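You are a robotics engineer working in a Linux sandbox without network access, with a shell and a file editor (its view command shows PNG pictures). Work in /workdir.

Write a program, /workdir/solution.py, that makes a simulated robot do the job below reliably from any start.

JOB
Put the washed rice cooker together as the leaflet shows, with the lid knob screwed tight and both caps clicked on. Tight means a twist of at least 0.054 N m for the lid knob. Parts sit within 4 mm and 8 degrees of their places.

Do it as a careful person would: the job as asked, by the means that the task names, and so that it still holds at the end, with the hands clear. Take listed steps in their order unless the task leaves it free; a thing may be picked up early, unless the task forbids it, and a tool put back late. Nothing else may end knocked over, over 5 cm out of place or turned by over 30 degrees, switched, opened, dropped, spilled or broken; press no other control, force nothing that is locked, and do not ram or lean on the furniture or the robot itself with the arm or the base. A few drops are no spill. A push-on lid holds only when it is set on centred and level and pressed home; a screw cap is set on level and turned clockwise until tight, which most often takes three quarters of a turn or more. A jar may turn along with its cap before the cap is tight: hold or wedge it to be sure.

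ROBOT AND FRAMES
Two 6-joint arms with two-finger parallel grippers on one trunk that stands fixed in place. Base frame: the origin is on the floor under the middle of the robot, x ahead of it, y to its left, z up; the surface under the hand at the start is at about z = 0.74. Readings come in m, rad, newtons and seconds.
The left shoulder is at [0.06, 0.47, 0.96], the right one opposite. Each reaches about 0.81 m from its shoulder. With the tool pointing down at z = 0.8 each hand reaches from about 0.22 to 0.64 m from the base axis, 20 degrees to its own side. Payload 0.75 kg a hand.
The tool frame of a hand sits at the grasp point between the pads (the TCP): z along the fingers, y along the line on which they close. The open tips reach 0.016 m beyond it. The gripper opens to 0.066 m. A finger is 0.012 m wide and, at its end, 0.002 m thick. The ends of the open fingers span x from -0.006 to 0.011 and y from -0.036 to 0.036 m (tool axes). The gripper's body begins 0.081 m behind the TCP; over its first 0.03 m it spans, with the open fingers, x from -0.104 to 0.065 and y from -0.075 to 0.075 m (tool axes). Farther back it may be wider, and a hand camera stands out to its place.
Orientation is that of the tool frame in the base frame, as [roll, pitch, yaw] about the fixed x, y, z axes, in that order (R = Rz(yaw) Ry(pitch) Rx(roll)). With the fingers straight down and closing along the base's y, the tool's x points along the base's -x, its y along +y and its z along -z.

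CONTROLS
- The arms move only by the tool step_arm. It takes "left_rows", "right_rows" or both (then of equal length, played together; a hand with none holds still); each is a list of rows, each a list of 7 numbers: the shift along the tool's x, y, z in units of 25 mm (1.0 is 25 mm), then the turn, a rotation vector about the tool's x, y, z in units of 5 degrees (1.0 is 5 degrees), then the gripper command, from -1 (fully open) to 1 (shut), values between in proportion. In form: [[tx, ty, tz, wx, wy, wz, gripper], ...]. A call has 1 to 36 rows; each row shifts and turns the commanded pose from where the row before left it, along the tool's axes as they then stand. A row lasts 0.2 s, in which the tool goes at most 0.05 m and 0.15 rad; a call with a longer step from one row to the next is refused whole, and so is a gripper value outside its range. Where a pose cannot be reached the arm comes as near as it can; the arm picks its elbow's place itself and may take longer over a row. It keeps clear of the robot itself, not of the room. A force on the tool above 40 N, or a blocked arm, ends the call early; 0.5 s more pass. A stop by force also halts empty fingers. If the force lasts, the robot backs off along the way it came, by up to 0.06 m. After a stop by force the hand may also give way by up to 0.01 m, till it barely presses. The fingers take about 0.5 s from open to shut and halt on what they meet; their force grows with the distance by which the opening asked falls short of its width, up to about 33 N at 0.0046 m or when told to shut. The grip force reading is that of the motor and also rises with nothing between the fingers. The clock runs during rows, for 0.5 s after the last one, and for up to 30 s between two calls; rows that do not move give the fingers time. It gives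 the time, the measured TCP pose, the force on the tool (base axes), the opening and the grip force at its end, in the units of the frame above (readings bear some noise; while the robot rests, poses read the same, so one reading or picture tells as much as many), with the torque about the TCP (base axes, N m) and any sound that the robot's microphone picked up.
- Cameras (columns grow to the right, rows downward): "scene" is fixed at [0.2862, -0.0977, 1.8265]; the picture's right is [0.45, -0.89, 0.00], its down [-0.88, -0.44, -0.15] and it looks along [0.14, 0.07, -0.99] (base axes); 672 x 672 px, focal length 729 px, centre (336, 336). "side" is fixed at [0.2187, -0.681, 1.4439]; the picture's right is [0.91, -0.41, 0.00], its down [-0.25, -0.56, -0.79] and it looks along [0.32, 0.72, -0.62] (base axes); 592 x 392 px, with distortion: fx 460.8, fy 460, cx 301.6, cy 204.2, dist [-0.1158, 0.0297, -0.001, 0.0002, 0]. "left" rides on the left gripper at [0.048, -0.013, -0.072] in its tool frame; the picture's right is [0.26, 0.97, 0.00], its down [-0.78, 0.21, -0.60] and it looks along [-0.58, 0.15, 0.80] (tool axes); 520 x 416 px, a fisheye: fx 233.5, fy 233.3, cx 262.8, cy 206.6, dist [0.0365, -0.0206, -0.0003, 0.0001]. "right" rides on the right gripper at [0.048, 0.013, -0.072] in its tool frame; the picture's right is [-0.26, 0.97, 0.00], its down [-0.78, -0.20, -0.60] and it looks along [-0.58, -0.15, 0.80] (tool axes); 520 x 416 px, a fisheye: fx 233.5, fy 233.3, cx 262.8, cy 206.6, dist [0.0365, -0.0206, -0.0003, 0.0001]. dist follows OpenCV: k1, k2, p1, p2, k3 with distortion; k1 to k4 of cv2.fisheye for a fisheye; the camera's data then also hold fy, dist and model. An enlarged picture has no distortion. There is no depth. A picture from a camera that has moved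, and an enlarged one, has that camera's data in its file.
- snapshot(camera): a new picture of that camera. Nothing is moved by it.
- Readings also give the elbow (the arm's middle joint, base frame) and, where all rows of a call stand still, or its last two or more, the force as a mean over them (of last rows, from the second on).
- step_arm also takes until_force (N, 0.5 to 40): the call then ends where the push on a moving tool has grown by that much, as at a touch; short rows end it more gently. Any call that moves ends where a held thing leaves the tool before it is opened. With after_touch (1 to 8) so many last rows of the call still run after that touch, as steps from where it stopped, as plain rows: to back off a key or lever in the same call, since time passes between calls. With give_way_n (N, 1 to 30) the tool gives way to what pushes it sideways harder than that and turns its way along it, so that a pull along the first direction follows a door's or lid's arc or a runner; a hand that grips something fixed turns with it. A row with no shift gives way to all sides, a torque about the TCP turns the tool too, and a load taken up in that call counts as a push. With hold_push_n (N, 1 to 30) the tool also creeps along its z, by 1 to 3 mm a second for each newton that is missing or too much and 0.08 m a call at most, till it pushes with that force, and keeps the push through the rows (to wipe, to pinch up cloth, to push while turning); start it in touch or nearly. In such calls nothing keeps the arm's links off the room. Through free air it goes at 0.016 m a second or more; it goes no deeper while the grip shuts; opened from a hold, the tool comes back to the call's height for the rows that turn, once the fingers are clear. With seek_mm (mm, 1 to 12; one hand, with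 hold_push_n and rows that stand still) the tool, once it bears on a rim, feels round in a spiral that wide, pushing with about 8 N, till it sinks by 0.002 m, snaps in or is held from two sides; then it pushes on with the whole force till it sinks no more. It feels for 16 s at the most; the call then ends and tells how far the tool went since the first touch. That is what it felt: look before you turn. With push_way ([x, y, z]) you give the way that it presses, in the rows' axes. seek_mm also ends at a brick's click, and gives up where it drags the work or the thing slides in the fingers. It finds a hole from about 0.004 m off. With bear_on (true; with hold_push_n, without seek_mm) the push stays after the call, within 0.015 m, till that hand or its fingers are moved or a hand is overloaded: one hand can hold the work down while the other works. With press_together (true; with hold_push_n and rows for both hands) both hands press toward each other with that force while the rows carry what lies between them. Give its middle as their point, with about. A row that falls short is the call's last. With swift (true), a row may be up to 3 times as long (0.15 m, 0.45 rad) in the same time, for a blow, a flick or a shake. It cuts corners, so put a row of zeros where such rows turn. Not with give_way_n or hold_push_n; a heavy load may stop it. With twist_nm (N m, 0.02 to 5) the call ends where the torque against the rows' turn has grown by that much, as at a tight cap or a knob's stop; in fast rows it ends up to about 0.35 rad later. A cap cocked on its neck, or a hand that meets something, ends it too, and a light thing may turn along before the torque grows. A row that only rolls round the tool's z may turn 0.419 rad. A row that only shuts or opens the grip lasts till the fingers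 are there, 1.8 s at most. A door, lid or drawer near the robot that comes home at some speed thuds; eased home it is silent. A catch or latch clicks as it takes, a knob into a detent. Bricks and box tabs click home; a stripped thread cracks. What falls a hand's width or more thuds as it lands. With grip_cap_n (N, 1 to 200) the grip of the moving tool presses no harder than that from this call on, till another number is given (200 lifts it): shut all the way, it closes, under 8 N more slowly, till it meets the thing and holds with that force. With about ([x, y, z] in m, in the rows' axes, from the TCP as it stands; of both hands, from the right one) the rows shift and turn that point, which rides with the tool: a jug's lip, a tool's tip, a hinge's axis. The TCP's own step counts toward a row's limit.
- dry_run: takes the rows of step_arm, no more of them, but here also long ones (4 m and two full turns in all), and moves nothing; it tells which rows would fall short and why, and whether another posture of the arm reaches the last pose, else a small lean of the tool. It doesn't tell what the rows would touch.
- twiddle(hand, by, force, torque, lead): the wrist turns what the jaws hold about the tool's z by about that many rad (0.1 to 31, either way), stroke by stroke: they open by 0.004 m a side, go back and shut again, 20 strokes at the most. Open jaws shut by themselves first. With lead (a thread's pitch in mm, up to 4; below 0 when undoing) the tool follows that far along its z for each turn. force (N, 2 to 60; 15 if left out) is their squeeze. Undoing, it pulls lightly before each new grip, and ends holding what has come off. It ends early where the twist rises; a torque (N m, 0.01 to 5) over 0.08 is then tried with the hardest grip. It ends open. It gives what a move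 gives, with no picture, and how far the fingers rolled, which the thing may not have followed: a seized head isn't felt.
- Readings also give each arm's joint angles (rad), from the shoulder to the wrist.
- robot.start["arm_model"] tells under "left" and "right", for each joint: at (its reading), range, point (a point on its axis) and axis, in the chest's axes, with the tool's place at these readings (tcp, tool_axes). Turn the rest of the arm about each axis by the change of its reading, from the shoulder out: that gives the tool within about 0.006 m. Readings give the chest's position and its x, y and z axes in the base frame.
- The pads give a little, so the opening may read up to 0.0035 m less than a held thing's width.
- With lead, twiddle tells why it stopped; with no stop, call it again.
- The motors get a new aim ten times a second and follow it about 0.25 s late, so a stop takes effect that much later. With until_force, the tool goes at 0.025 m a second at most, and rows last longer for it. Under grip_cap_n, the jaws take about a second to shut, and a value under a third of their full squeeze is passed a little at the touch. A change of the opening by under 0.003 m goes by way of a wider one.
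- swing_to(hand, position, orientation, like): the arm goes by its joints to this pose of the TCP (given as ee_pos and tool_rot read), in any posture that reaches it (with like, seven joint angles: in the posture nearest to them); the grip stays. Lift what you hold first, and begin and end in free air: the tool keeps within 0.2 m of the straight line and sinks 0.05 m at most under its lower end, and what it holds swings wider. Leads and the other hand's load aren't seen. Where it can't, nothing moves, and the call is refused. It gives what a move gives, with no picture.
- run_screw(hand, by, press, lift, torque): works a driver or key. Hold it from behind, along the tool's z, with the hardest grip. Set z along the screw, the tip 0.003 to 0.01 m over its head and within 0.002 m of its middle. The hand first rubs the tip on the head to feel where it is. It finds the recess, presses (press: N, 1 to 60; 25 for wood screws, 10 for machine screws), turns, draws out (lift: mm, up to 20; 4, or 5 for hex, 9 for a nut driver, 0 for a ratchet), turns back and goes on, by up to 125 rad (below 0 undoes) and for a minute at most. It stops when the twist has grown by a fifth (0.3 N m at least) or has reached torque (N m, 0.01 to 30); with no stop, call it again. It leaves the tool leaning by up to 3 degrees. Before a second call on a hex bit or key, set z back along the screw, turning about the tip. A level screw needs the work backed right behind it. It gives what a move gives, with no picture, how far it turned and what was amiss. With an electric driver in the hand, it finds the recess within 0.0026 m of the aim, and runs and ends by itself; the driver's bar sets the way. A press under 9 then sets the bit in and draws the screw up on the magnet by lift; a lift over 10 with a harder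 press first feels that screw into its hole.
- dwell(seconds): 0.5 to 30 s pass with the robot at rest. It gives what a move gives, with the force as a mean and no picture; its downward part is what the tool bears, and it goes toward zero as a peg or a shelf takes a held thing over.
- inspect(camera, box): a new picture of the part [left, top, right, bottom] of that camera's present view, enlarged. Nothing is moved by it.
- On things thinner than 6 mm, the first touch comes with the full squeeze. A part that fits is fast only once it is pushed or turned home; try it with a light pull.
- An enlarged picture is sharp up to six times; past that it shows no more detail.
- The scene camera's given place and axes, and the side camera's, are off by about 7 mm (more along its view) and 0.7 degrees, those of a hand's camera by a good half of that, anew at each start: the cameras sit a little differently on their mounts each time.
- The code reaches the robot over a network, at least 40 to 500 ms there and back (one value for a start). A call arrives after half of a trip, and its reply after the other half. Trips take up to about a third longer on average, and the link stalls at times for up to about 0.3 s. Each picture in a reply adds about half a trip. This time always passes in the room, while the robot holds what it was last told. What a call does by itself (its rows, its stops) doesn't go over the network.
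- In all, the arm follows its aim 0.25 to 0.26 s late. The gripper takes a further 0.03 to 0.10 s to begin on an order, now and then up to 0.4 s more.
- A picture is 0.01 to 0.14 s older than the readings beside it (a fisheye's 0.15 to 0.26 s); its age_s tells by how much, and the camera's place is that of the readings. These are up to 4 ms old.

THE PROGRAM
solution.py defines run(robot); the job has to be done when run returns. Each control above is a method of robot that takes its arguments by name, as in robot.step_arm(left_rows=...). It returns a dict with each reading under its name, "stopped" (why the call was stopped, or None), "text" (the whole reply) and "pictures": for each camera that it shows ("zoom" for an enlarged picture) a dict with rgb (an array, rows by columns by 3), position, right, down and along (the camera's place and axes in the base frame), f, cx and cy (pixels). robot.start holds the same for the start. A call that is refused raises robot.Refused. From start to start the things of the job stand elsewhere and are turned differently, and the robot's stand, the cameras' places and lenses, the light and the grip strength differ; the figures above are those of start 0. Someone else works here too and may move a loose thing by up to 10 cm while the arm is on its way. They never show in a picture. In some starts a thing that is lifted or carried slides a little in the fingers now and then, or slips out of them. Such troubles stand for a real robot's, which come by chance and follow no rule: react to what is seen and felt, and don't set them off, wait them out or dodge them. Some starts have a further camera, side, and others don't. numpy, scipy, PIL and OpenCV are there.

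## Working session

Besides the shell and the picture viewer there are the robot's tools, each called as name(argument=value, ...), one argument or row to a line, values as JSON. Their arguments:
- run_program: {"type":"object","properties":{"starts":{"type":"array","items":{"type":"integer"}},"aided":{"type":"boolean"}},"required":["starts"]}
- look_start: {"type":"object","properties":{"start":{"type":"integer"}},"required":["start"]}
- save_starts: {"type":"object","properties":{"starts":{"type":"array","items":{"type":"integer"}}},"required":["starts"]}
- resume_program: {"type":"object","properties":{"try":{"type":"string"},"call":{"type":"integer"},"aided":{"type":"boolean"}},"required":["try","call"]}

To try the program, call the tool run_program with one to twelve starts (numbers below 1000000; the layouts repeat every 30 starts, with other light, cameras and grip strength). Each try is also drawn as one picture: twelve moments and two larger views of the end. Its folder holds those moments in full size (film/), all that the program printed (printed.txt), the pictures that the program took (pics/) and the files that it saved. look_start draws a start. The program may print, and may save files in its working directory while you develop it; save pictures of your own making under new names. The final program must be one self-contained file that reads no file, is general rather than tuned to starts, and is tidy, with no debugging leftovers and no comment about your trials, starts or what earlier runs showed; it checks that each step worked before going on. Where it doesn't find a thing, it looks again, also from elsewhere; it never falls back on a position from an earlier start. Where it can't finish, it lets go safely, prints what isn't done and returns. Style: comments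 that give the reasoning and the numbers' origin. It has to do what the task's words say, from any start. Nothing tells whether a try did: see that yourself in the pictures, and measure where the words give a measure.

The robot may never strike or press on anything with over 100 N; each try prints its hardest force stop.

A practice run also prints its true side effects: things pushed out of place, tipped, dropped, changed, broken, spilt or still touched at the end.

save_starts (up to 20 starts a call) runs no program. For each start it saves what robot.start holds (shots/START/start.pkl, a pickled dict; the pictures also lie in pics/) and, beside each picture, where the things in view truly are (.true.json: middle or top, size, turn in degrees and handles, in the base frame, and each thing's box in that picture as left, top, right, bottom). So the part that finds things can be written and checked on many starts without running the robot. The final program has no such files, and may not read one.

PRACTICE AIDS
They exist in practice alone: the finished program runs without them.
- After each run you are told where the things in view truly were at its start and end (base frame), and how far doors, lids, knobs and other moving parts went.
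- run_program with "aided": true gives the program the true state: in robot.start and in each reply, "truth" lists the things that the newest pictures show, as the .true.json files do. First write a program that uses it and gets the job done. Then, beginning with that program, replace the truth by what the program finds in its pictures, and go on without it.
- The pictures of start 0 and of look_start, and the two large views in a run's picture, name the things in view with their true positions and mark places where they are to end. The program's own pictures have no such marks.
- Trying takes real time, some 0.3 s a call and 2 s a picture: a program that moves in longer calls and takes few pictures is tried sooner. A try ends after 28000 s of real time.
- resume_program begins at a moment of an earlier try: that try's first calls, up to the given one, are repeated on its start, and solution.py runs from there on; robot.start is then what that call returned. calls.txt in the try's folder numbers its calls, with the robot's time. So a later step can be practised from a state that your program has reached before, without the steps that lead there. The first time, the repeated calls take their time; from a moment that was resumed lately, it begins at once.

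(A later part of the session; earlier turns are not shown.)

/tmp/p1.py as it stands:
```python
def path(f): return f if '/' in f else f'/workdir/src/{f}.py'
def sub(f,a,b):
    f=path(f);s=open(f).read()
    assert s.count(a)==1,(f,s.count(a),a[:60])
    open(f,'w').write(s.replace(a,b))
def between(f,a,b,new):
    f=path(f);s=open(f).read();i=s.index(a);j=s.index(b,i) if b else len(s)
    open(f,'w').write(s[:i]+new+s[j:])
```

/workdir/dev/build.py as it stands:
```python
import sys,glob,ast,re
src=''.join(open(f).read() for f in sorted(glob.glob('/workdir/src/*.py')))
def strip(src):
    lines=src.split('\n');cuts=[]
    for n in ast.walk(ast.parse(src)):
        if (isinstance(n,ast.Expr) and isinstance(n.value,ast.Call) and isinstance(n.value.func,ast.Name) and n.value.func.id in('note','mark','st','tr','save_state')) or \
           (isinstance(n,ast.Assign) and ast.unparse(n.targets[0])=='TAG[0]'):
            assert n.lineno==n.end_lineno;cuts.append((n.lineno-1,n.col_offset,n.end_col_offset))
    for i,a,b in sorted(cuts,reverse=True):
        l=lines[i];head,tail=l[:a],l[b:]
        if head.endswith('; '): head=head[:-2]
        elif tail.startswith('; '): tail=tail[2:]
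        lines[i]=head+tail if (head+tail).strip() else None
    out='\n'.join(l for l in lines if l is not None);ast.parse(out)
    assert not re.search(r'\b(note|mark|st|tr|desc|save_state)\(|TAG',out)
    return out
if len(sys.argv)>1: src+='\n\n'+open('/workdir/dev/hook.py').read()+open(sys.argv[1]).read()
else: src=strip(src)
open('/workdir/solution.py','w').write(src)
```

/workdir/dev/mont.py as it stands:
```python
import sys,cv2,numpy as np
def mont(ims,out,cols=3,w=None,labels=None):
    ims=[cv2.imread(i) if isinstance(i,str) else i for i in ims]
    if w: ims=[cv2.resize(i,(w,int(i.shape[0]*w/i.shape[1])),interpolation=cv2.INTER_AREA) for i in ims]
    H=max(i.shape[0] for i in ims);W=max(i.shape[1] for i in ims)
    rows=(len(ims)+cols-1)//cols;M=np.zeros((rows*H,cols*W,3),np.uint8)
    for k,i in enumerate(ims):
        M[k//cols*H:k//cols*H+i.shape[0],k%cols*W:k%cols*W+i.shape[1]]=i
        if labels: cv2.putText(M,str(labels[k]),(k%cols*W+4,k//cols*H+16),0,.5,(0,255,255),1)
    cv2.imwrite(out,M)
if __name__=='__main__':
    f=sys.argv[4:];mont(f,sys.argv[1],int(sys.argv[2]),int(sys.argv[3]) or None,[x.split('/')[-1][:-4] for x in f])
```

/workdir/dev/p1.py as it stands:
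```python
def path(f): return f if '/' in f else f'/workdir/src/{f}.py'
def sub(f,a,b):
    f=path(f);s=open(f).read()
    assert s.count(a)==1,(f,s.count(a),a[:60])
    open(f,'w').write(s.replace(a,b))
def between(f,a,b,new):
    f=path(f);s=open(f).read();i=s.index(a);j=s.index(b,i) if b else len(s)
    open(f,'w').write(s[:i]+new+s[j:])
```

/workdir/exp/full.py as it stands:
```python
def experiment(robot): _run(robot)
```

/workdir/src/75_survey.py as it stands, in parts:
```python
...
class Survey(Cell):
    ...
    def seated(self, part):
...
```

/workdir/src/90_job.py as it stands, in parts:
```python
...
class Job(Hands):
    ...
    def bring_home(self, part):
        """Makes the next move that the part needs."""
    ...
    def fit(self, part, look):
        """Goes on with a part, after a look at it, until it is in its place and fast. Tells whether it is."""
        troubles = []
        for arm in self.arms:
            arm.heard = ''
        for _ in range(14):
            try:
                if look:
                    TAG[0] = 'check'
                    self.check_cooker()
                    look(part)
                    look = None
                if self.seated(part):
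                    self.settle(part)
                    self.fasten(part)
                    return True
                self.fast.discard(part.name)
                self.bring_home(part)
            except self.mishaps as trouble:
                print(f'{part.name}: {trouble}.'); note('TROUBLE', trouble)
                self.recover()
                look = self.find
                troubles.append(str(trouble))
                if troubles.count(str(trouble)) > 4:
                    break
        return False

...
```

View /workdir/v/a.png

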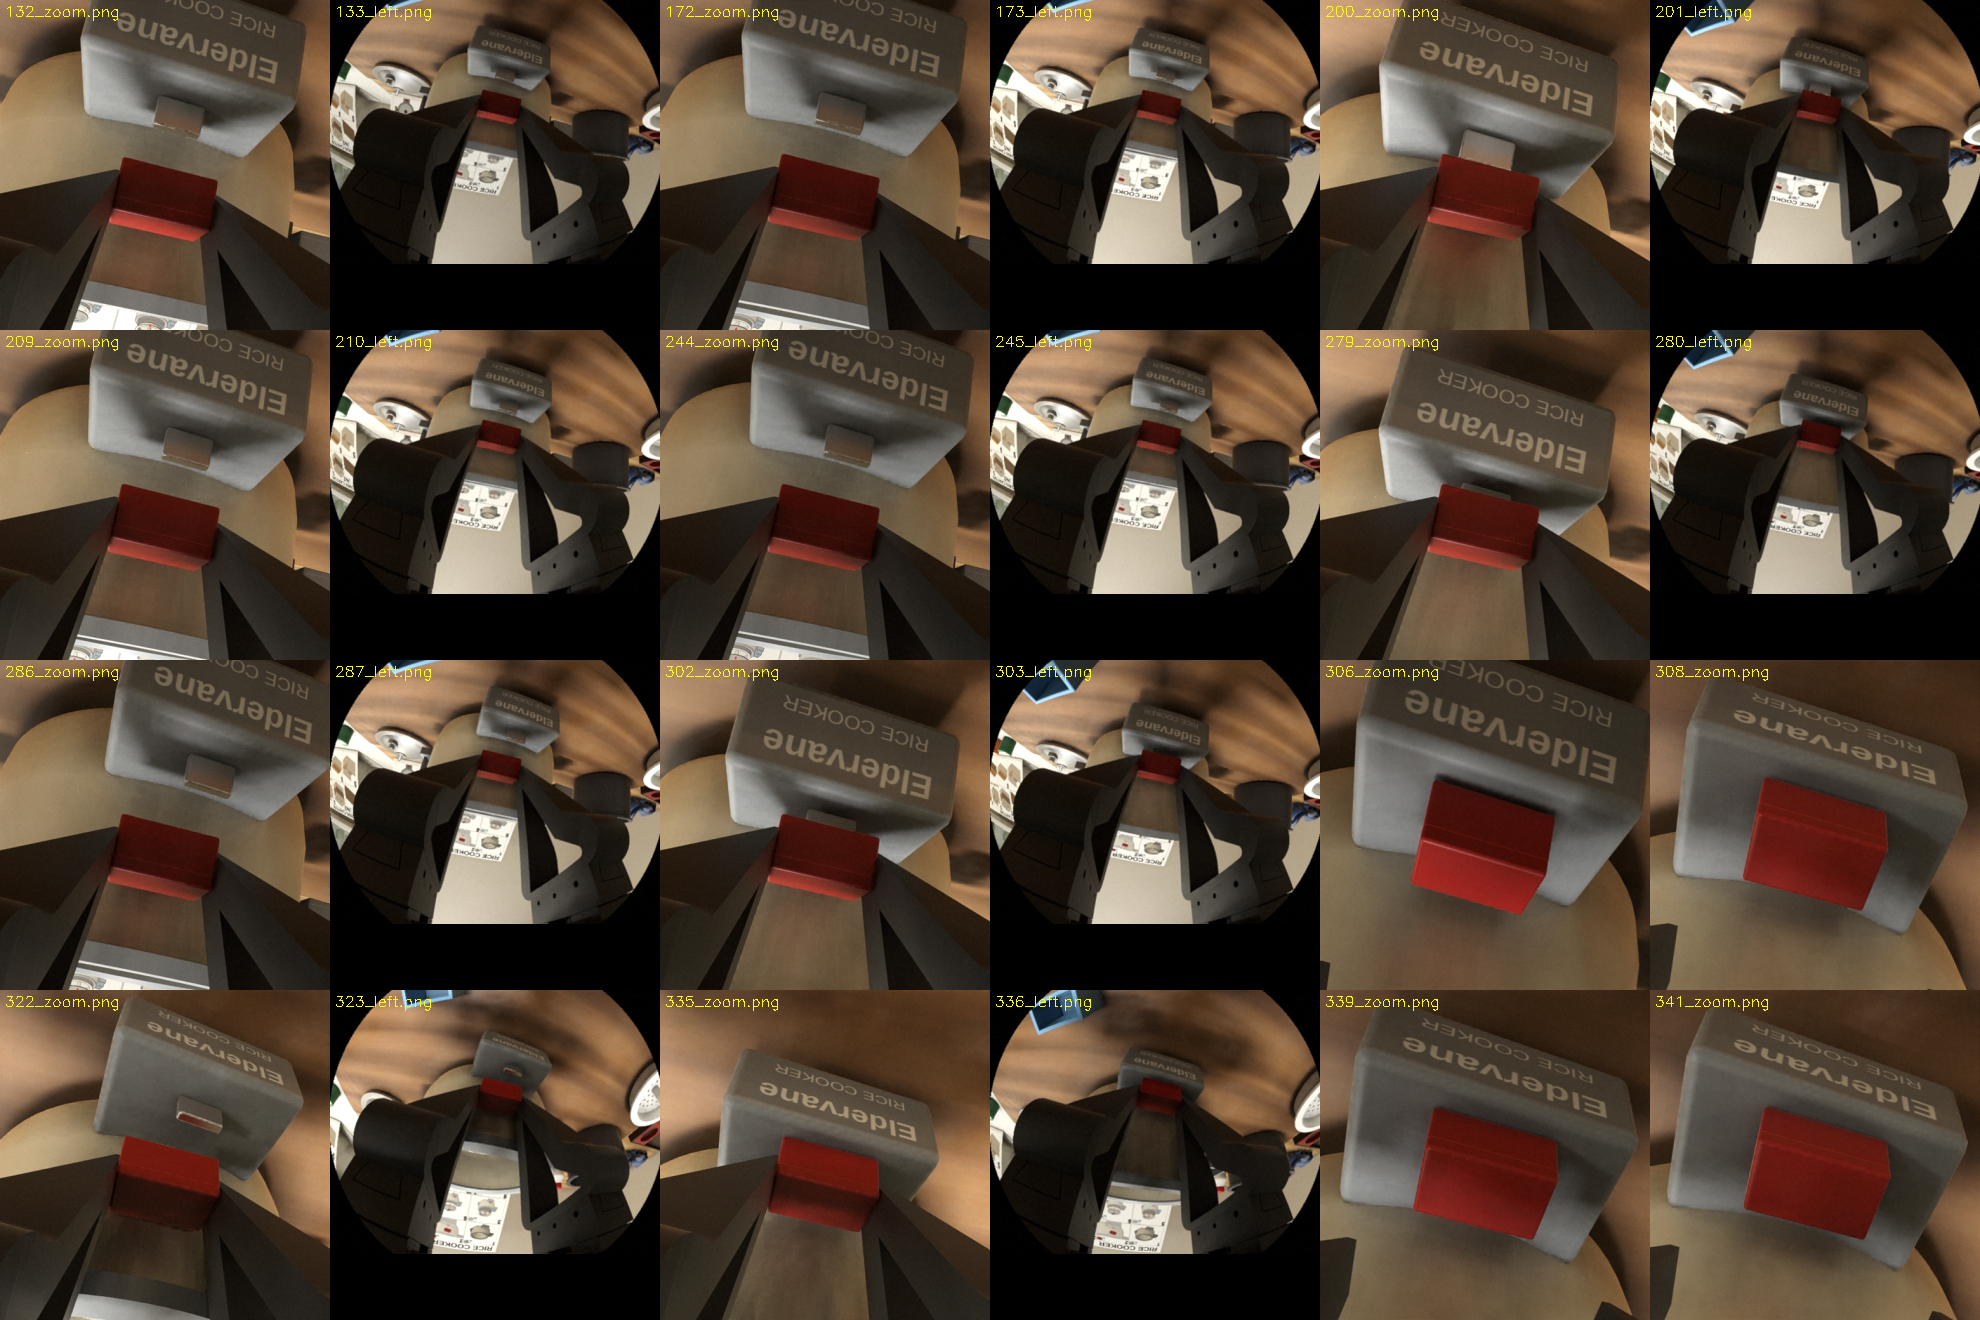

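```bash
cd /workdir; cp -r src bak/src_045; cat dev/hook.py | head -120; cat dev/b2.py; grep -h -A2 "FIT paddle True" runs/0[34]*/notes.txt | grep -v "FIT\|SAVED\|--" | cut -c1-200 | head -60
```

```text
import pickle,time,sys,traceback,copy
np.set_printoptions(precision=1,suppress=True,linewidth=170)
LOG=[];_T0=time.time();_NOTES=open('notes.txt','w');_CALLS=[0]
def note(*a):
    print('[%d %.0fs]'%(_CALLS[0],time.time()-_T0),*a,file=_NOTES,flush=True)
_view=Arm.view
def _v(self,box=None):
    v=_view(self,box);LOG.append(dict(kind='view',cam=self.name,n=_CALLS[0],rgb=v.rgb,lens={k:getattr(v,k) for k in('size','focal','centre','fisheye','dist','pose')},tool=v.tool,creep=v.tool[:3,3]-self.pose()[:3,3],width=self.width,joints=self.joints,tag=TAG[0]));return v
Arm.view=_v
_sview=Cell.scene_view
def _s(self,*a,**k):
    v=_sview(self,*a,**k)
    if v: LOG.append(dict(kind='view',cam='scene',n=_CALLS[0],rgb=v.rgb,lens={k:getattr(v,k) for k in('size','focal','centre','fisheye','dist','pose')},tag=TAG[0]))
    return v
Cell.scene_view=_s
TAG=['']
class Spy:
    def __init__(s,r): s.r=r;s.start=r.start;s.Refused=r.Refused;s.truth={t['name']:t for t in r.start.get('truth',[])}
    def __getattr__(s,k):
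        def f(**a):
            _CALLS[0]+=1;r=getattr(s.r,k)(**a)
            for t in r.get('truth') or []: s.truth[t['name']]=t
            if k not in('snapshot','inspect'):
                LOG.append(dict(kind=k,n=_CALLS[0],args=a,reply={x:y for x,y in r.items() if x!='pictures'},tag=TAG[0]))
                extra=[l for l in r['text'].split('\n') if not l.startswith(('stops so far','time','left_','right_','chest','left joints','right joints','stops so far'))]
                extra=[l for l in extra if l]
                if extra or r['stopped']: note('   >>',r['stopped'],'|'.join(extra)[:400])
            return r
        return f
def mark(views,shape,pose):
    for v in views:
        for e in LOG[::-1]:
            if e['kind']=='view' and e['rgb'] is v.rgb: e.setdefault('marks',[]).append(v.edges(shape,pose)[2]);break
def save_state(c,name,**more):
    plain=lambda o:{k:v for k,v in o.__dict__.items() if isinstance(v,(np.ndarray,float,int,str,set))or k=='sightings'}
    pickle.dump(dict(objs=[plain(o) for o in [c]+c.arms],things={k:t.pose for k,t in c.things.items()},flat={p.name:p.lies_flat for p in c.parts},start=START[0],more=more),open(name,'wb'))
    note('SAVED',name,'after call',_CALLS[0])
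def load_state(robot,name,cls=None):
    d=pickle.load(open(name,'rb'));now=robot.start;robot.start=START[0]=d['start']
    c=(cls or Job)(robot);robot.start=now
    for o,x in zip([c]+c.arms,d['objs']): o.__dict__.update(x)
    c.scene_lens.pose=c.scene_fix@c.scene_given;c.things.pop('unknown',0)
    c.things['stand']=Thing('stand',stand_shape());c.things['trunk']=Thing('trunk', Shape().block(cuboid(-200, 195, -700, 700, 500, 820), spacing=0))
    for k,p in d['things'].items():
        if k in c.things: c.things[k].pose=p
    if 'stand' not in d['things']: del c.things['stand']
    for a in c.arms: a.take_reading(now)
    for p in c.parts: p.lies_flat=d.get('flat',{}).get(p.name,True)
    for a in c.arms: a.heard=''
    c.more=d['more'];return c
START=[None]
_run=run
def run(robot):
    robot=Spy(robot)
    if 'arm_model' in robot.start and 'scene' in robot.start.get('pictures',{}): pickle.dump(robot.start,open('start.pkl','wb'));START[0]=robot.start
    try: experiment(robot)
    except Exception: note(traceback.format_exc())
    finally: note('end');pickle.dump(LOG,open('log2.pkl','wb'))
TN={'lid':'cooker lid','paddle':'rice paddle'}
def set_truth(c,robot,parts):
    T=robot.truth;ck=np.r_[np.array(T['rice cooker']['centre'][:2])-[-.015,.011],.75];c.things.pop('unknown',0)
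    for part in parts:
        t=T[TN.get(part.name,part.name)]
        R=turns(Z,(t['yaw']+90)*DEG);tl=t['tilt']*DEG
        if t['tilt']==90: R=R@turn((X if part.name=='paddle holder' else Y)*tl)
        elif t['tilt']>5: R=turn(Y*tl*(1 if part.name=='lid' else -1))@R
        part.pose=frame(R,np.array(t['centre'])-ck-R@part.middle);c.things[part.name]=part;part.lies_flat=t['tilt'] in(0,90) and t['centre'][2]<.80
    c.things['stand']=Thing('stand',stand_shape(),shift([-.16,-.276,0]));c.things['trunk']=Thing('trunk', Shape().block(cuboid(-200, 195, -700, 700, 500, 820), spacing=0),c.arms[0].base)
def begin(robot):
    c=Job(robot)
    for a in c.arms: a.follow([a.rest])
    c.find_cooker(.09)
    for a in c.arms:
        c.calibrate(a);c.travel(a,a.rest)
    return c

def st(a,tag=''):
    r=a.reply;T=a.pose();f=r.get(a.name+'_mean force',r[a.name+'_contact_force'])
    note(tag,'pad',carry(T,PAD)*1e3,'w %.1f gf %.0f'%(a.width*1e3,r[a.name+'_grasp_force']),'F',np.array(f),'M',np.array(r[a.name+'_ft_torque'])*100)
def desc(m):
    f=lambda T:'%d@%d'%((np.pi-tilt(T))/DEG,heading(T[:3,2])/DEG)
    return f"{m.arm.name[0].upper()}w{m.width*1e3:.0f}:{f(m.pick)}>{f(m.drop)}"
def up(T,h): return shift(Z*h)@T

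def tr(c,tag=''):
    T=c.robot.truth
    if T: note('   truth',tag,*[f"{k[:9]} {np.array(T[k]['centre'])*1e3} y{T[k]['yaw']} t{T[k]['tilt']};" for k in ([TN.get(tag,tag)] if tag else ['lid knob','cooker lid','steam basket','inner pot'])+['rice cooker'] if k in T])
import glob,pickle,sys,json,time
sys.path.insert(0,'/workdir/dev')
for f in sorted(glob.glob('/workdir/src/*.py')): exec(compile(open(f).read(),f,'exec'))
from mont import mont
note=print
np.set_printoptions(precision=1,suppress=True,linewidth=170)
def rundir(run): return (glob.glob(f'/workdir/runs/{run}') or sorted(glob.glob(f'/workdir/runs/{run}*')))[-1] if run else sorted(glob.glob('/workdir/runs/*'))[-1]
def load(run=''): return pickle.load(open(rundir(run)+'/log2.pkl','rb'))
def toview(e):
    v=View.__new__(View);v.__dict__.update(e['lens']);v.pose=v.pose.copy();v.rgb=e['rgb'];v.screens=[];v.blurred={}
    v.tone=np.log(cv2.GaussianBlur(v.rgb.astype(np.float32),(0,0),.8)+14)
    if 'tool' in e: v.screens=[(finger_screen(e['width']),e['tool'])]
    v.e=e;return v
def views(run='',tag=None): return {e['n']:toview(e) for e in load(run) if e['kind']=='view' and (tag is None or e['tag'] in tag.split(','))}
def draw(v,items=(),up=1,gain=1.0):
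    im=cv2.resize(np.clip(v.rgb[:,:,::-1]*float(gain),0,255).astype(np.uint8),None,fx=up,fy=up,interpolation=cv2.INTER_CUBIC)
    for k,(s,T) in enumerate(items):
        for p in v.edges(s,T)[2]:
            cv2.circle(im,tuple(int(x) for x in ((p+.5)*up-.5)*16),16,[(0,255,255),(255,0,255),(0,255,0)][k%3],-1,cv2.LINE_AA,4)
    for k,P in enumerate(getattr(v,'e',{}).get('marks',[]) if not items else []):
        for p in P: cv2.circle(im,tuple(int(x) for x in ((p+.5)*up-.5)*16),16,[(0,255,255),(255,0,255),(0,255,0)][k%3],-1,cv2.LINE_AA,4)
    return im
def plane(v,T,o,a,b,ra,rb,k=4,gain=2.,grid=10):
    A,B=np.meshgrid(np.arange(ra[0]*k,ra[1]*k)/k,np.arange(rb[1]*k,rb[0]*k,-1)/k)
    P=carry(T,(np.array(o)+A[...,None]*a+B[...,None]*b)*MM)
    im=np.clip(sample(v.rgb,v.pixels(P))[:,:,::-1]*float(gain),0,255).astype(np.uint8).copy()
    for x in range(ra[0],ra[1],grid): im[::6,(x-ra[0])*k]=(0,255,255);cv2.putText(im,str(x),((x-ra[0])*k,10),0,.33,(0,0,255))
    for x in range(rb[1],rb[0],-grid): im[(rb[1]-x)*k,::6]=(0,255,255);cv2.putText(im,str(x),(0,(rb[1]-x)*k+4),0,.33,(0,0,255))
    return im
class Fake:
    def __init__(s,start): s.start=start
def cell(run='',name='cal.pkl',start=None):
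    d=rundir(run);c=Cell(Fake(pickle.load(open((start or d)+'/start.pkl','rb'))))
    for o,x in zip([c]+c.arms,pickle.load(open(d+'/'+name,'rb'))): o.__dict__.update(x)
    return c
def job(run,name):
    d=pickle.load(open(rundir(run)+'/'+name+'.pkl','rb'));c=Job(Fake(d['start']))
    for o,x in zip([c]+c.arms,d['objs']): o.__dict__.update(x)
    c.scene_lens.pose=c.scene_fix@c.scene_given
    c.things['stand']=Thing('stand',stand_shape());c.things['trunk']=Thing('trunk', Shape().block(cuboid(-200, 195, -700, 700, 500, 820), spacing=0))
    for k,p in d['things'].items():
        if k in c.things: c.things[k].pose=p
    for p in c.parts: p.lies_flat=d.get('flat',{}).get(p.name,True)
    return c
[674 1221s]    truth paddle rice padd [516. -51. 876.] y91.0 t3; rice cook [502.  65. 802.] y-90.0 t0;
[957 1590s]    truth paddle rice padd [ 515. -102.  876.] y-88.0 t3; rice cook [501.  15. 802.] y-90.0 t0;
[847 1558s]    truth paddle rice padd [571. -52. 876.] y-92.0 t2; rice cook [553.  62. 802.] y-90.0 t0;
[637 1201s]    truth paddle rice padd [564. -51. 876.] y89.0 t2; rice cook [551.  65. 802.] y-91.0 t0;
[713 1353s]    truth paddle rice padd [569. -51. 876.] y90.0 t1; rice cook [552.  64. 802.] y-90.0 t0;
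[818 1197s]    truth paddle rice padd [500.   1. 876.] y86.0 t2; rice cook [497. 116. 802.] y-95.0 t0;
[777 1517s]    truth paddle rice padd [567. -50. 876.] y-90.0 t2; rice cook [552.  65. 802.] y-90.0 t0;
[1432 2706s]    truth paddle rice padd [ 622. -102.  876.] y-91.0 t3; rice cook [605.  15. 802.] y-90.0 t0;
[877 1491s]    truth paddle rice padd [567. -49. 876.] y90.0 t1; rice cook [551.  65. 802.] y-90.0 t0;
[697 1573s]    truth paddle rice padd [563. -50. 876.] y87.0 t1; rice cook [551.  64. 802.] y-91.0 t0;
[759 1846s]    truth paddle rice padd [566. -52. 876.] y-90.0 t3; rice cook [552.  65. 802.] y-90.0 t0;
[659 1581s]    truth paddle rice padd [516. -50. 876.] y90.0 t0; rice cook [502.  65. 802.] y-90.0 t0;
[845 2166s]    truth paddle rice padd [566. -51. 876.] y89.0 t2; rice cook [552.  65. 802.] y-90.0 t0;
[833 2019s]    truth paddle rice padd [ 615. -101.  876.] y89.0 t1; rice cook [602.  15. 802.] y-90.0 t0;
[780 2005s]    truth paddle rice padd [568. -51. 876.] y90.0 t2; rice cook [552.  65. 802.] y-90.0 t0;
[734 2123s]    truth paddle rice padd [567. -50. 876.] y89.0 t1; rice cook [552.  65. 802.] y-90.0 t0;
[640 1604s]    truth paddle rice padd [ 514. -100.  876.] y-92.0 t2; rice cook [501.  15. 802.] y-90.0 t0;
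[978 2255s]    truth paddle rice padd [510.  -3. 876.] y88.0 t1; rice cook [499. 113. 802.] y-93.0 t0;
[993 2428s]    truth paddle rice padd [613. -52. 876.] y-91.0 t3; rice cook [602.  65. 802.] y-91.0 t0;
[646 1668s]    truth paddle rice padd [570. -50. 876.] y-90.0 t2; rice cook [552.  65. 802.] y-90.0 t0;
[807 1991s]    truth paddle rice padd [611.   2. 876.] y-94.0 t1; rice cook [601. 115. 802.] y-91.0 t0;
[730 1798s]    truth paddle rice padd [ 515. -102.  876.] y-89.0 t3; rice cook [502.  15. 802.] y-90.0 t0;
[632 1764s]    truth paddle rice padd [ 515. -100.  876.] y-89.0 t1; rice cook [502.  15. 802.] y-90.0 t0;
[452 803s]    truth paddle rice padd [566. -51. 876.] y90.0 t2; rice cook [551.  65. 802.] y-90.0 t0;
[1206 2569s]    truth paddle rice padd [511. -51. 876.] y85.0 t1; rice cook [503.  65. 802.] y-93.0 t0;
[1085 2364s]    truth paddle rice padd [567. -52. 876.] y-90.0 t3; rice cook [553.  64. 802.] y-91.0 t0;
[718 1886s]    truth paddle rice padd [567. -51. 876.] y90.0 t3; rice cook [552.  65. 802.] y-90.0 t0;
[764 2118s]    truth paddle rice padd [567. -50. 876.] y-90.0 t1; rice cook [552.  65. 802.] y-90.0 t0;
[726 1796s]    truth paddle rice padd [568. -50. 876.] y90.0 t1; rice cook [552.  65. 802.] y-90.0 t0;
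[711 1758s]    truth paddle rice padd [567. -51. 876.] y90.0 t2; rice cook [552.  65. 802.] y-90.0 t0;
[741 2026s]    truth paddle rice padd [ 513. -102.  876.] y-90.0 t3; rice cook [501.  14. 802.] y-91.0 t0;
[949 2537s]    truth paddle rice padd [ 512. -103.  876.] y-90.0 t2; rice cook [501.  14. 802.] y-92.0 t0;
```

```bash
cd /workdir; cat src/60_cell.py; sed -n 1,200p src/20_shape.py | grep -n "def \|^class \|^[A-Z_]* =" 
```

```text
# ---------------------------------------------------------------- finding the cooker and the arms' errors

BOARD_HEIGHT = 0.75  # the board is 10 mm thick and lies on a surface at about 0.74 m
WORK_AREA = (0.26, -0.32), (0.7, 0.36)  # what the hands reach of that surface, in the base frame


class Cell:
    """The robot with its cameras, in the cooker's world."""

    def __init__(self, robot):
        self.robot = robot
        self.arms = [Arm(robot, name) for name in ('left', 'right')]
        self.cooker, self.fixed = cooker_shape(), with_board(cooker_shape())
        self.things = {'cooker': Thing('cooker', self.cooker, np.eye(4)),
                       'board': Thing('board', with_board(Shape()), np.eye(4)),
                       'table': slab('table', -800, 800, -900, 900, -60, -10)}
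        self.scene_fix = np.eye(4)
        self.scene_lens = Lens(robot.start['pictures']['scene'])
        self.scene_given = self.scene_lens.pose
        for arm in self.arms:
            arm.rest = self.rest_joints(arm)

    def scene_view(self, point=None, radius=None):
        if point is None:
            view = View(self.robot.snapshot(camera='scene')['pictures']['scene'])
        else:
            box = self.scene_lens.box_around(np.asarray(point, float), radius)
            if box is None:
                return None
            view = View(self.robot.inspect(camera='scene', box=box)['pictures']['zoom'])
        view.pose = self.scene_fix @ view.pose
        return view

    def rest_joints(self, arm):
        """Folded beside the board, and swung outward if the scene camera looks in from that side."""
        eye = self.scene_given[:3, 3]
        sights = unit(np.array(list(itertools.product(*np.linspace(*WORK_AREA, 12).T, [BOARD_HEIGHT]))) - eye)

        def cost(joints):
            elbow, wrist, tool = arm.links(joints)
            body = np.vstack([np.linspace(elbow, wrist, 8), carry(tool, hand_balls(OPEN)[::4, :3])]) - eye
            return (norm(np.cross(body[:, None], sights)).min(0) < 0.035).mean() + 0.06 * abs(joints[0])

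        folded = arm.unfold(tool_pose(arm.shoulder + [0.24, 0.02 * arm.sign, 0.1], 0.0))
        return min((folded - swing * DEG * np.eye(6)[0] for swing in (0, 30, 60, 90)), key=cost)

    def parked(self, arm):
        return abs(arm.joints - arm.rest).max() < 0.2

    def park(self, arm):
        if not self.parked(arm):
            self.travel(arm, arm.rest)

    def find_cooker(self, radius):
        """Sets the world's origin from the scene camera, searching in tiles of that radius. Tells whether it could."""
        view = self.scene_view()
        spread = [0.02] * 3 + [0.7 * DEG, 0.7 * DEG, 0.3]
        tiles = [shift((x, y, BOARD_HEIGHT)) for x in np.arange(0.38, 0.76, 1.7 * radius)
                 for y in np.arange(-0.26, 0.36, 1.7 * radius)]
        starts = [start for tile in tiles for start in slides(view, self.cooker, tile, radius, 1, level=True)]
        starts.sort(key=lambda s: -s[0])
        rough = [refine([view], self.cooker, pose, spread, (8, 5, 3)) for _, pose in starts[:6]]
        for spot in sorted(rough, key=lambda f: -f.score)[:3]:
            views = [self.scene_view(spot.pose[:3, 3] + 0.06 * Z, 0.15), view]
            fits = [refine(views[:1], self.cooker, frame(turns(Z, yaw), spot.pose[:3, 3]), spread, (14, 9, 6, 4))
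                    for yaw in np.arange(-180, 180, 12) * DEG]
            fit = refine(views, self.fixed, max(fits, key=lambda f: f.score).pose, spread, (10, 7, 5, 3, 3))
            note('find cooker', round(fit.score, 2), gap(np.eye(4), fit.pose) * 1e3)
            if fit.score > 0.3:
                break
        else:
            return False
        self.scene_fix = inverse(fit.pose) @ self.scene_fix
        self.scene_lens.pose = self.scene_fix @ self.scene_given
        level = frame(turns(Z, heading(fit.pose[:3, 0])), [*fit.pose[:2, 3], BOARD_HEIGHT])
        for arm in self.arms:
            arm.base = inverse(level)
            arm.set_errors(arm.errors)
        # The robot's own trunk, as dry runs near it show it.
        self.things['trunk'] = slab('trunk', -200, 195, -700, 700, 500, 820, pose=inverse(level))
        return True

    def sight_cooker(self, arm, wide):
        """Finds the cooker and the board in the hand's pictures, and teaches the arm's model."""
        view = arm.view()
        spread = [0.03] * 3 + [0.1] * 3
        about = shift(arm.pose()[:3, 3])
        tilts = [np.zeros(3)] + [axis * 4 * DEG * way for axis in (X, Y, Z) for way in (-1, 1) if wide]
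        starts = [pose for lean in tilts for _, pose in
                  slides(view, self.cooker, about @ spin(lean) @ inverse(about), 0.035 if wide else 0.02, 2 - wide)]
        fits = [refine([view], self.cooker, start, spread, (12, 8, 6, 4, 3)) for start in starts]
        fit = max(fits, key=lambda f: f.score, default=None)
        close = fit and fit.score > 0.25 and arm.close_view(carry(fit.pose, 0.06 * Z), 0.125)
        if not close:
            return
        # The board's edges run beside the table's, so they come in only when the cooker alone has said where they are.
        fit = max((refine([close], self.cooker, fit.pose @ spin(Z * yaw * DEG), spread, (12, 8, 6, 4, 3))
                   for yaw in ((0, -5, 5, -10, 10) if wide else (0, -3, 3))), key=lambda f: f.score)
        fit = refine([close, view], self.fixed, fit.pose, spread, (4, 3, 3))
        note(arm.name, 'look', arm.joints, round(fit.score, 2), gap(np.eye(4), fit.pose) * 1e3)
        if fit.score > 0.3:
            arm.learn(arm.joints, fit)

    def calibrate(self, arm, looks=5):
        """Looks at the cooker from postures that differ as much as they can."""
        course = heading(-carry(arm.origin, arm.shoulder))
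        sight = unit(np.array([-0.15, 0, 1]))  # from the camera, clear of the fingers
        poses = np.array([tool_pose(0.06 * Z, course + swing * DEG, lean * DEG) @ spin(X * roll * DEG) @
                          shift(-arm.camera[:3, 3] - sight * away)
                          for swing in range(-150, 181, 30) for lean in (-35, -15, 10, 30, 45) for roll in (-20, 0, 20)
                          for away in (0.25, 0.3)])
        joints = arm.solve(poses)
        # Until the arm is known it may be 3 cm off; the paddle stands 0.147 m high.
        lowest = carry(poses, hand_balls(OPEN)[:, :3])[..., 2].min(1)
        joints = joints[(arm.room(joints) > 0.15) & (lowest > 0.185) & (abs(joints[:, 3]) < 1.3)]
        chosen = joints[norm(joints[:, 3:] - [0, 0.9, 0]).argmin()]
        arm.follow([chosen], rest=2)
        arm.find_fingers()
        apart = np.full(len(joints), np.inf)
        for _ in range(2 * looks):
            self.sight_cooker(arm, wide=len(arm.sightings) < 3)
            if len(arm.sightings) >= looks:
                break
            apart = np.minimum(apart, norm((joints - chosen) * [2, 2, 1, 1, 1, 0.4]))
            chosen = joints[apart.argmax()]
            self.travel(arm, chosen)
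        note(arm.errors * 1e3)
        note(np.array([gap(s, arm.pose(q)) for q, s, w in arm.sightings]) * 1e3)

    def obstacles(self, *without):
        return [t for t in self.things.values() if t.pose is not None and t.name not in without]

    def travel(self, arm, goal, load=None, pace=0.045, rest=2):
        """Goes through free air to a posture, by way of raised postures where the direct way is too tight."""
        things, balls = self.obstacles(load and load.name), hand_balls(max(arm.opening, arm.width), load)
        ends = np.array([arm.joints, goal])

        def raised(joints, height):
            pose = shift(Z * height) @ arm.pose(joints)
            inward = unit((carry(arm.origin, arm.shoulder) - pose[:3, 3]) * [1, 1, 0])
            options = arm.solve(shift(np.arange(0, 0.2, 0.01)[:, None] * inward) @ pose)
            return options[np.minimum(arm.room(options), 0).argmax()]

        def worth(way):
            path = np.vstack([np.linspace(a, b, int(abs(b - a).max() / 0.04) + 2) for a, b in zip(way, way[1:])])
            poses = arm.pose(path)
            free = clearance(poses, balls, things)
            # Near its ends the way needn't be freer than they are.
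            need = np.minimum(*[free[i] + 0.25 * norm(poses[:, :3, 3] - poses[i, :3, 3]) - 2 * MM for i in (0, -1)])
            return (free - np.minimum(need, 0.025)).min()

        best = -np.inf, None
        for first, last in np.array([(0, 0), (4, 4), (10, 4), (4, 10), (10, 10), (18, 10), (10, 18), (20, 20)]) * 0.01:
            way = [ends[0], raised(ends[0], first), raised(ends[1], last), ends[1]] if first else list(ends)
            way.insert(-1, goal - 0.025 * np.eye(6)[1])  # the shoulder's last move is downward, as its next will be
            best = max(best, (worth(way), way), key=lambda b: b[0])
            if best[0] >= 0:
                break
        arm.follow(best[1][1:], pace=pace, rest=rest)
4:def cuboid(x0, x1, y0, y1, z0, z1):
8:class Shape:
15:    def __init__(self):
19:    def add_edge(self, points, tangent, face_a, face_b, radius):
23:    def convex(self, ends, radius, spacing, sign):
39:    def block(self, ends, radius=0.0, hollow=None, spacing=1.5):
57:    def hull(self, points):
62:    def lathe(self, profile, at=(0, 0), count=48):
83:    def distance(self, points):
103:    def hides(self, eye, points):
108:        def span(planes):
139:    def outline(self, eye):
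```

```bash
cd /workdir; cat > /tmp/e.py <<'EOF'
exec(open('/workdir/dev/p1.py').read())
sub('90_job','''                self.bring_home(part)
            except''','''                self.bring_home(part)
                if part.name in self.tried and not self.seated(part):
                    look = self.check  # it may rather be the cooker that has moved
            except''')
EOF
python3 /tmp/e.py; python3 dev/build.py exp/full.py; grep -h "look paddle " runs/0[34]*/notes.txt | awk '{print}' | tail -40
```

```text
[414 733s] look paddle 0.35 263 [  2.1   0.4  -0.7   3.1 -10.    8.4]
[452 803s] look paddle 0.41 135 [ -0.6  -0.9   0.3  21.9  -5.2 -30. ]
[1144 2469s] look paddle holder 0.61 379 [-1.4 -1.  -1.2 -3.3  7.  -0.9]
[1175 2521s] look paddle holder 0.63 377 [ -0.8   0.5  -0.9  15.9  -1.5 -36.5]
[1180 2527s] look paddle 0.37 129 [ -1.4   2.6  -0.   25.9  10.  -13.5]
[1206 2569s] look paddle 0.34 130 [ 4.5 -4.6  0.2  5.6 -4.2  8.8]
[995 2248s] look paddle holder 0.66 347 [ 1.4 -2.3 -1.  -3.7 -5.3 -5.9]
[1042 2316s] look paddle holder 0.67 326 [  0.3   0.7  -1.3  21.5 -10.    9.5]
[1047 2323s] look paddle 0.36 182 [  0.   -3.4  -0.5 -13.   10.3  -9.4]
[1085 2364s] look paddle 0.24 273 [-3.6 10.2 -0.2 55.6  0.3 72.3]
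[622 1733s] look paddle holder 0.62 510 [ 0.9 -0.1 -0.6  4.4 -5.   1.8]
[645 1761s] look paddle holder 0.55 507 [ 0.6  0.5 -0.6  3.1 -2.7  1.4]
[647 1764s] look paddle holder 0.59 457 [ 0.1 -0.2  0.1 -1.1 -0.   1.4]
[674 1821s] look paddle holder 0.47 457 [-0.3  0.  -0.3  8.9  1.3  1. ]
[679 1828s] look paddle 0.43 168 [ 0.1 -0.9  0.5 -0.3  6.  12.3]
[718 1886s] look paddle 0.33 75 [ -0.9 -13.7   2.6 -59.1 -11.7  12.3]
[685 1970s] look paddle holder 0.59 483 [-0.2  0.8 -0.5  2.2  2.4  4.2]
[704 2003s] look paddle holder 0.57 464 [-1.4 -0.5 -1.6  2.4  2.2 -3.1]
[706 2008s] look paddle holder 0.62 454 [ 0.4  0.9  0.6  1.7  2.7 -0.8]
[732 2062s] look paddle holder 0.6 444 [-0.1  0.5 -2.2 12.1  1.6 11.6]
[737 2073s] look paddle 0.3 180 [ -0.9  -3.8   0.6 -20.9   4.   -6.6]
[764 2118s] look paddle 0.44 143 [ -1.   -0.9  -3.   12.2  13.7 -28.1]
[653 1671s] look paddle holder 0.52 459 [ 0.8 -0.8 -0.8  0.3  0.7  3. ]
[693 1745s] look paddle holder 0.42 384 [-0.4 -0.  -0.4 49.6  1.1 -6.3]
[698 1754s] look paddle 0.43 132 [  2.2  -0.1  -0.5   5.9 -10.4  23.6]
[726 1796s] look paddle 0.4 144 [-0.3 -2.9 -0.8  3.2 -4.7 -0.7]
[598 1519s] look paddle holder 0.59 476 [ 1.6 -0.2 -0.7  5.6 -4.2  3.6]
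[618 1561s] look paddle holder 0.58 451 [ 0.2 -1.2 -0.8  4.3  1.1 17. ]
[620 1567s] look paddle holder 0.54 461 [ 0.1  0.1  0.1 -4.3  2.1 -0. ]
[659 1661s] look paddle holder 0.47 453 [-0.2 -0.7 -1.  16.5 -2.2  2.8]
[664 1671s] look paddle 0.4 168 [ 0.7 -1.6  0.2  4.6 -0.4 22.2]
[711 1758s] look paddle 0.32 95 [ -1.4 -14.    1.1 -56.6   3.6  11.5]
[666 1866s] look paddle holder 0.66 375 [ -3.   -2.   -3.4 -15.5  32.  -14.3]
[698 1955s] look paddle holder 0.72 376 [-0.4  0.7 -1.6 50.3 -0.7 -8.4]
[704 1966s] look paddle 0.44 369 [ -1.4  -1.3  -0.9  -5.5   1.4 -21.5]
[732 2011s] look paddle 0.21 408 [  3.7   8.7  -0.8  38.3  52.8 192.4]
[875 2417s] look paddle holder 0.6 378 [-1.3 -0.2 -2.   5.8 -0.1 -1.3]
[908 2481s] look paddle holder 0.6 378 [ -4.4   0.3  -1.6  36.1  -1.1 -17.2]
[914 2492s] look paddle 0.49 393 [ -0.8  -1.4  -2.7 -15.6   4.  -25.9]
[949 2537s] look paddle 0.29 284 [ -6.5   1.7  -0.7 -42.4  47.1   8.6]
```

run_program(
  starts=[318,321],
  aided=true,
)

```text
start 318: the program ran to its end; ended at 1003 s after 659 calls; force stops 0; side effects: none; picture: runs/046_start318/film.png
truly, at the start (base frame, m): inner pot middle [0.536, 0.329, 0.789], turned -90.0 degrees; steam basket middle [0.369, 0.342, 0.768], turned 176.0 degrees; cooker lid middle [0.585, -0.077, 0.769], turned 92.0 degrees; drip cup middle [0.364, 0.035, 0.769], turned -165.0 degrees; paddle holder middle [0.438, -0.185, 0.771], turned 18.0 degrees; rice paddle middle [0.356, -0.172, 0.824], turned -90.0 degrees; lid knob middle [0.277, -0.097, 0.757], turned 134.0 degrees; vent cap middle [0.273, 0.215, 0.747], turned 91.0 degrees; switch cap middle [0.268, 0.169, 0.748], turned -114.0 degrees; tamari flask middle [0.316, -0.305, 0.756], turned -87.0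 degrees; mirin flask middle [0.391, -0.305, 0.756], turned -94.0 degrees; rice cooker middle [0.501, 0.115, 0.802], turned -90.0 degrees; walnut board middle [0.451, 0.104, 0.761], turned -90.0 degrees; starch packet middle [0.471, -0.303, 0.758], turned -85.0 degrees; sesame tin middle [0.556, -0.26, 0.759], turned -82.0 degrees; ginger tin middle [0.561, -0.34, 0.76], turned -102.0 degrees
truly, at the end (base frame, m): inner pot middle [0.514, 0.101, 0.834], turned -153.0 degrees; steam basket middle [0.514, 0.102, 0.867], turned -148.0 degrees; cooker lid middle [0.513, 0.103, 0.889], turned -93.0 degrees; drip cup middle [0.518, 0.204, 0.819], turned 87.0 degrees; paddle holder middle [0.511, 0.006, 0.821], turned -91.0 degrees; rice paddle middle [0.51, -0.001, 0.876], turned 89.0 degrees; lid knob middle [0.513, 0.103, 0.908], turned -134.0 degrees; vent cap middle [0.551, 0.101, 0.9], turned -92.0 degrees; switch cap middle [0.417, 0.107, 0.801], turned 88.0 degrees; brown carton left bottom flap middle [0.336, -0.475, 0.748], turned to 0.0 degrees (shut 90.0, open 0.0); brown carton front bottom flap middle [0.332, -0.505, 0.742], turned to 0.0 degrees (shut 90.0, open 0.0); brown carton left wall middle [0.416, -0.475, 0.748], turned to 2.0 degrees (shut 90.0, open 0.0); tamari flask middle [0.316, -0.305, 0.756], turned -87.0 degrees; dinner tray middle [0.394, 0.584, 0.749], turned -90.0 degrees; brown carton middle [0.416, -0.505, 0.742], turned -90.0 degrees; mirin flask middle [0.391, -0.305, 0.756], turned -94.0 degrees
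truly, parts that move: brown carton left bottom flap turns from 90 (shut) to 0 (open) degrees: 0 at the start, 0 to 0 on the way, 0 at the end; brown carton front bottom flap turns from 90 (shut) to 0 (open) degrees: 0 at the start, 0 to 0 on the way, 0 at the end; brown carton left wall turns from 90 (shut) to 0 (open) degrees: 2 at the start, 2 to 2 on the way, 2 at the end; brown carton back bottom flap turns from 90 (shut) to 0 (open) degrees: 0 at the start, 0 to 0 on the way, 0 at the end
The rice cooker is put together.

start 321: the program ran to its end; ended at 1151 s after 718 calls; force stops 0; side effects: none; picture: runs/046_start321/film.png
truly, at the start (base frame, m): inner pot middle [0.636, 0.329, 0.789], turned -90.0 degrees; steam basket middle [0.469, 0.329, 0.768], turned -90.0 degrees; cooker lid middle [0.626, -0.075, 0.769], turned -4.0 degrees; drip cup middle [0.441, 0.163, 0.769], turned 42.0 degrees; paddle holder middle [0.397, -0.145, 0.771], turned 179.0 degrees; rice paddle middle [0.456, -0.172, 0.824], turned -90.0 degrees; lid knob middle [0.418, 0.23, 0.761], turned -174.0 degrees; vent cap middle [0.517, -0.025, 0.757], turned 84.0 degrees; switch cap middle [0.39, -0.048, 0.757], turned -114.0 degrees; tamari flask middle [0.416, -0.305, 0.756], turned -87.0 degrees; mirin flask middle [0.491, -0.305, 0.756], turned -94.0 degrees; starch packet middle [0.571, -0.303, 0.758], turned -85.0 degrees; walnut board middle [0.551, 0.104, 0.761], turned -90.0 degrees; rice cooker middle [0.601, 0.115, 0.802], turned -90.0 degrees; sesame tin middle [0.656, -0.26, 0.759], turned -82.0 degrees
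truly, at the end (base frame, m): inner pot middle [0.618, 0.104, 0.834], turned -136.0 degrees; steam basket middle [0.617, 0.104, 0.867], turned 164.0 degrees; cooker lid middle [0.616, 0.104, 0.889], turned -92.0 degrees; drip cup middle [0.616, 0.205, 0.819], turned 90.0 degrees; paddle holder middle [0.614, 0.007, 0.821], turned -90.0 degrees; rice paddle middle [0.614, -0.002, 0.876], turned -90.0 degrees; lid knob middle [0.616, 0.104, 0.908], turned 109.0 degrees; vent cap middle [0.654, 0.103, 0.9], turned 8.0 degrees; switch cap middle [0.519, 0.105, 0.801], turned -92.0 degrees; brown carton left bottom flap middle [0.436, -0.475, 0.748], turned to 0.0 degrees (shut 90.0, open 0.0); brown carton front bottom flap middle [0.432, -0.505, 0.742], turned to 0.0 degrees (shut 90.0, open 0.0); tamari flask middle [0.416, -0.305, 0.756], turned -87.0 degrees; dinner tray middle [0.494, 0.584, 0.749], turned -90.0 degrees; brown carton left wall middle [0.516, -0.475, 0.748], turned to 2.0 degrees (shut 90.0, open 0.0); brown carton back bottom flap middle [0.432, -0.645, 0.751], turned to 0.0 degrees (shut 90.0, open 0.0); brown carton middle [0.516, -0.505, 0.742], turned -90.0 degrees
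truly, parts that move: brown carton left bottom flap turns from 90 (shut) to 0 (open) degrees: 0 at the start, 0 to 0 on the way, 0 at the end; brown carton front bottom flap turns from 90 (shut) to 0 (open) degrees: 0 at the start, 0 to 0 on the way, 0 at the end; brown carton left wall turns from 90 (shut) to 0 (open) degrees: 2 at the start, 2 to 2 on the way, 2 at the end; brown carton left top flap turns from 90 (shut) to 0 (open) degrees: 0 at the start, 0 to 0 on the way, 0 at the end; brown carton back bottom flap turns from 90 (shut) to 0 (open) degrees: 0 at the start, 0 to 0 on the way, 0 at the end
The rice cooker is put together.
```

```bash
cd /workdir; sed -n '692,757p' runs/045_start321/calls.txt | cut -c1-80 | tr '\n' ';'; echo; awk '/===== paddle [LR]/,0' runs/046_start321/notes.txt | cut -c1-190; ls exp | tr '\n' ' '
```

```text
692 1130.2 s inspect;693 1130.6 s inspect;694 1137.0 s step_arm;695 1137.1 s inspect;696 1138.8 s step_arm;697 1140.2 s step_arm;698 1141.4 s step_arm;699 1142.6 s step_arm;700 1143.8 s step_arm;701 1146.2 s step_arm;702 1149.9 s step_arm;703 1151.3 s step_arm;704 1152.5 s step_arm;705 1153.7 s step_arm;706 1154.9 s step_arm;707 1155.0 s inspect;708 1155.1 s snapshot;709 1157.3 s step_arm;710 1158.5 s step_arm;711 1159.7 s step_arm;712 1160.9 s step_arm;713 1162.1 s step_arm;714 1163.3 s step_arm;715 1164.5 s step_arm;716 1165.9 s step_arm;717 1167.3 s step_arm;718 1168.5 s step_arm;719 1169.8 s step_arm;720 1171.0 s step_arm;721 1172.2 s step_arm;722 1173.4 s step_arm;723 1174.6 s step_arm;724 1175.9 s step_arm;725 1177.1 s step_arm;726 1178.3 s step_arm;727 1179.5 s step_arm;728 1180.7 s step_arm;729 1182.1 s step_arm;730 1183.5 s step_arm;731 1184.7 s step_arm;732 1185.9 s step_arm;733 1187.1 s step_arm;734 1188.3 s step_arm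;735 1189.5 s step_arm;736 1190.7 s step_arm;737 1192.1 s step_arm;738 1193.5 s step_arm;739 1194.7 s step_arm;740 1197.1 s step_arm;741 1197.2 s inspect;742 1203.5 s step_arm;743 1203.6 s inspect;744 1204.0 s inspect;745 1204.2 s inspect;746 1204.5 s inspect;747 1204.7 s inspect;748 1204.9 s inspect;749 1205.2 s inspect;750 1205.5 s snapshot;751 1205.7 s inspect;752 1207.0 s inspect;753 1208.2 s inspect;754 1209.3 s inspect;755 1210.7 s inspect;756 1212.0 s inspect;757 1213.7 s inspect;
[677 1166s] ===== paddle Rw9:82@0>82@-1
[679 1169s] look paddle 0.52 195 [-0.  -0.3  0.4 15.4 -5.8  4.4]
[683 1172s] pick miss [  0.4   0.4  -2.    2.  -20.3  -4.4]
[684 1173s] shut pad [-160.5 -277.3  129.2] w 7.8 gf 27 F [-1.  -0.6  1.5] M [-5. -9. -7.]
[685 1175s] lifted pad [-158.7 -277.1  181.4] w 7.8 gf 27 F [ 3.7  4.7 -4.9] M [  1. -16.  -6.]
[694 1184s] held 0.37 129 0.43 153 [-4.8 -1.2  4.7  5.9  8.1  6.4]
[694 1184s] base paddle holder 0.51 177 [ 1.1  0.6 -0.1  2.  -7.8 10.1]
[694 1184s] room [0.  0.1 0. ] free 30.0 elbow 0.56
[695 1186s] peck 0 [0. 0.] hover [  0.    0.2 -41.8   2.7  -4.9   7.5]
[696 1188s]    sink [  0.1   0.1 -41.2   2.7  -5.1   5.5] balk 3.0 Fz 1.3
[697 1189s]    sink [  0.7   0.8 -32.3   7.8 -10.2  -2. ] balk 0.0 Fz 1.0
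[698 1190s]    sink [  0.1  -1.1 -26.5   1.6  -0.8  -1.7] balk 4.2 Fz 1.2
[699 1191s]    sink [ -0.3   0.3 -24.1   4.9  -2.    3. ] balk 1.1 Fz 0.4
[700 1193s]    sink [ -0.7  -0.5 -16.2  -7.3   2.5   6. ] balk 2.2 Fz 1.8
[701 1195s]    sink [ 0.8  1.3 -0.9  3.5 -5.6  0.2] balk 0.0 Fz 1.2
[702 1196s] open pad [  -4.5 -102.9  186.7] w 25.0 gf 0 F [-4.2 -5.5  1.7] M [-2. -7.  1.]
[704 1199s] look paddle 0.31 162 [-4.7 12.3 -0.2 62.2 -9.5 46. ]
[704 1199s] FIT paddle True {'lid knob', 'switch cap', 'vent cap'}
[704 1199s]    truth paddle rice padd [614.  -2. 876.] y-90.0 t3; rice cook [601. 115. 802.] y-90.0 t0;
[704 1199s] SAVED s9.pkl after call 704
[706 1203s] cooker 0.6 [-0.3 -0.1 -0.   0.  -0.  -6.1]
[707 1204s] check switch cap 0.73 [ -0.1   0.6   0.   -0.6   2.7 -20.7]
[708 1204s] check drip cup 0.67 [-1.  -0.3 -0.   2.1 -0.8 -5.9]
[709 1205s] check lid knob 0.59 [ 0.1  0.1 -0.   0.4  1.4  0. ]
[710 1206s] check vent cap 0.53 [ 0.5  0.1 -0.   0.3 -0.3 -0. ]
[711 1207s] check paddle holder 0.3 [ 0.7  0.7 -0.   9.2 -0.8 15.9]
[712 1208s] check paddle 0.15 [ 2.5  2.6  0.  -0.3  0.1 -2.9]
[714 1210s] search paddle [ 34. -90.  87.] 0.21
[715 1212s] search paddle [ -12. -104.   87.] 0.43
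[716 1214s] cooker 0.6 [-0.3 -0.1 -0.   0.  -0.  -6.2]
[718 1216s] search paddle [ 34. -90.  87.] 0.43
[718 1216s] end
e1.py e10.py e11.py e12.py e13.py e14.py e15.py e16.py e17.py e2.py e3.py e4.py e5.py e6.py e7.py e8.py e9.py full.py 
```

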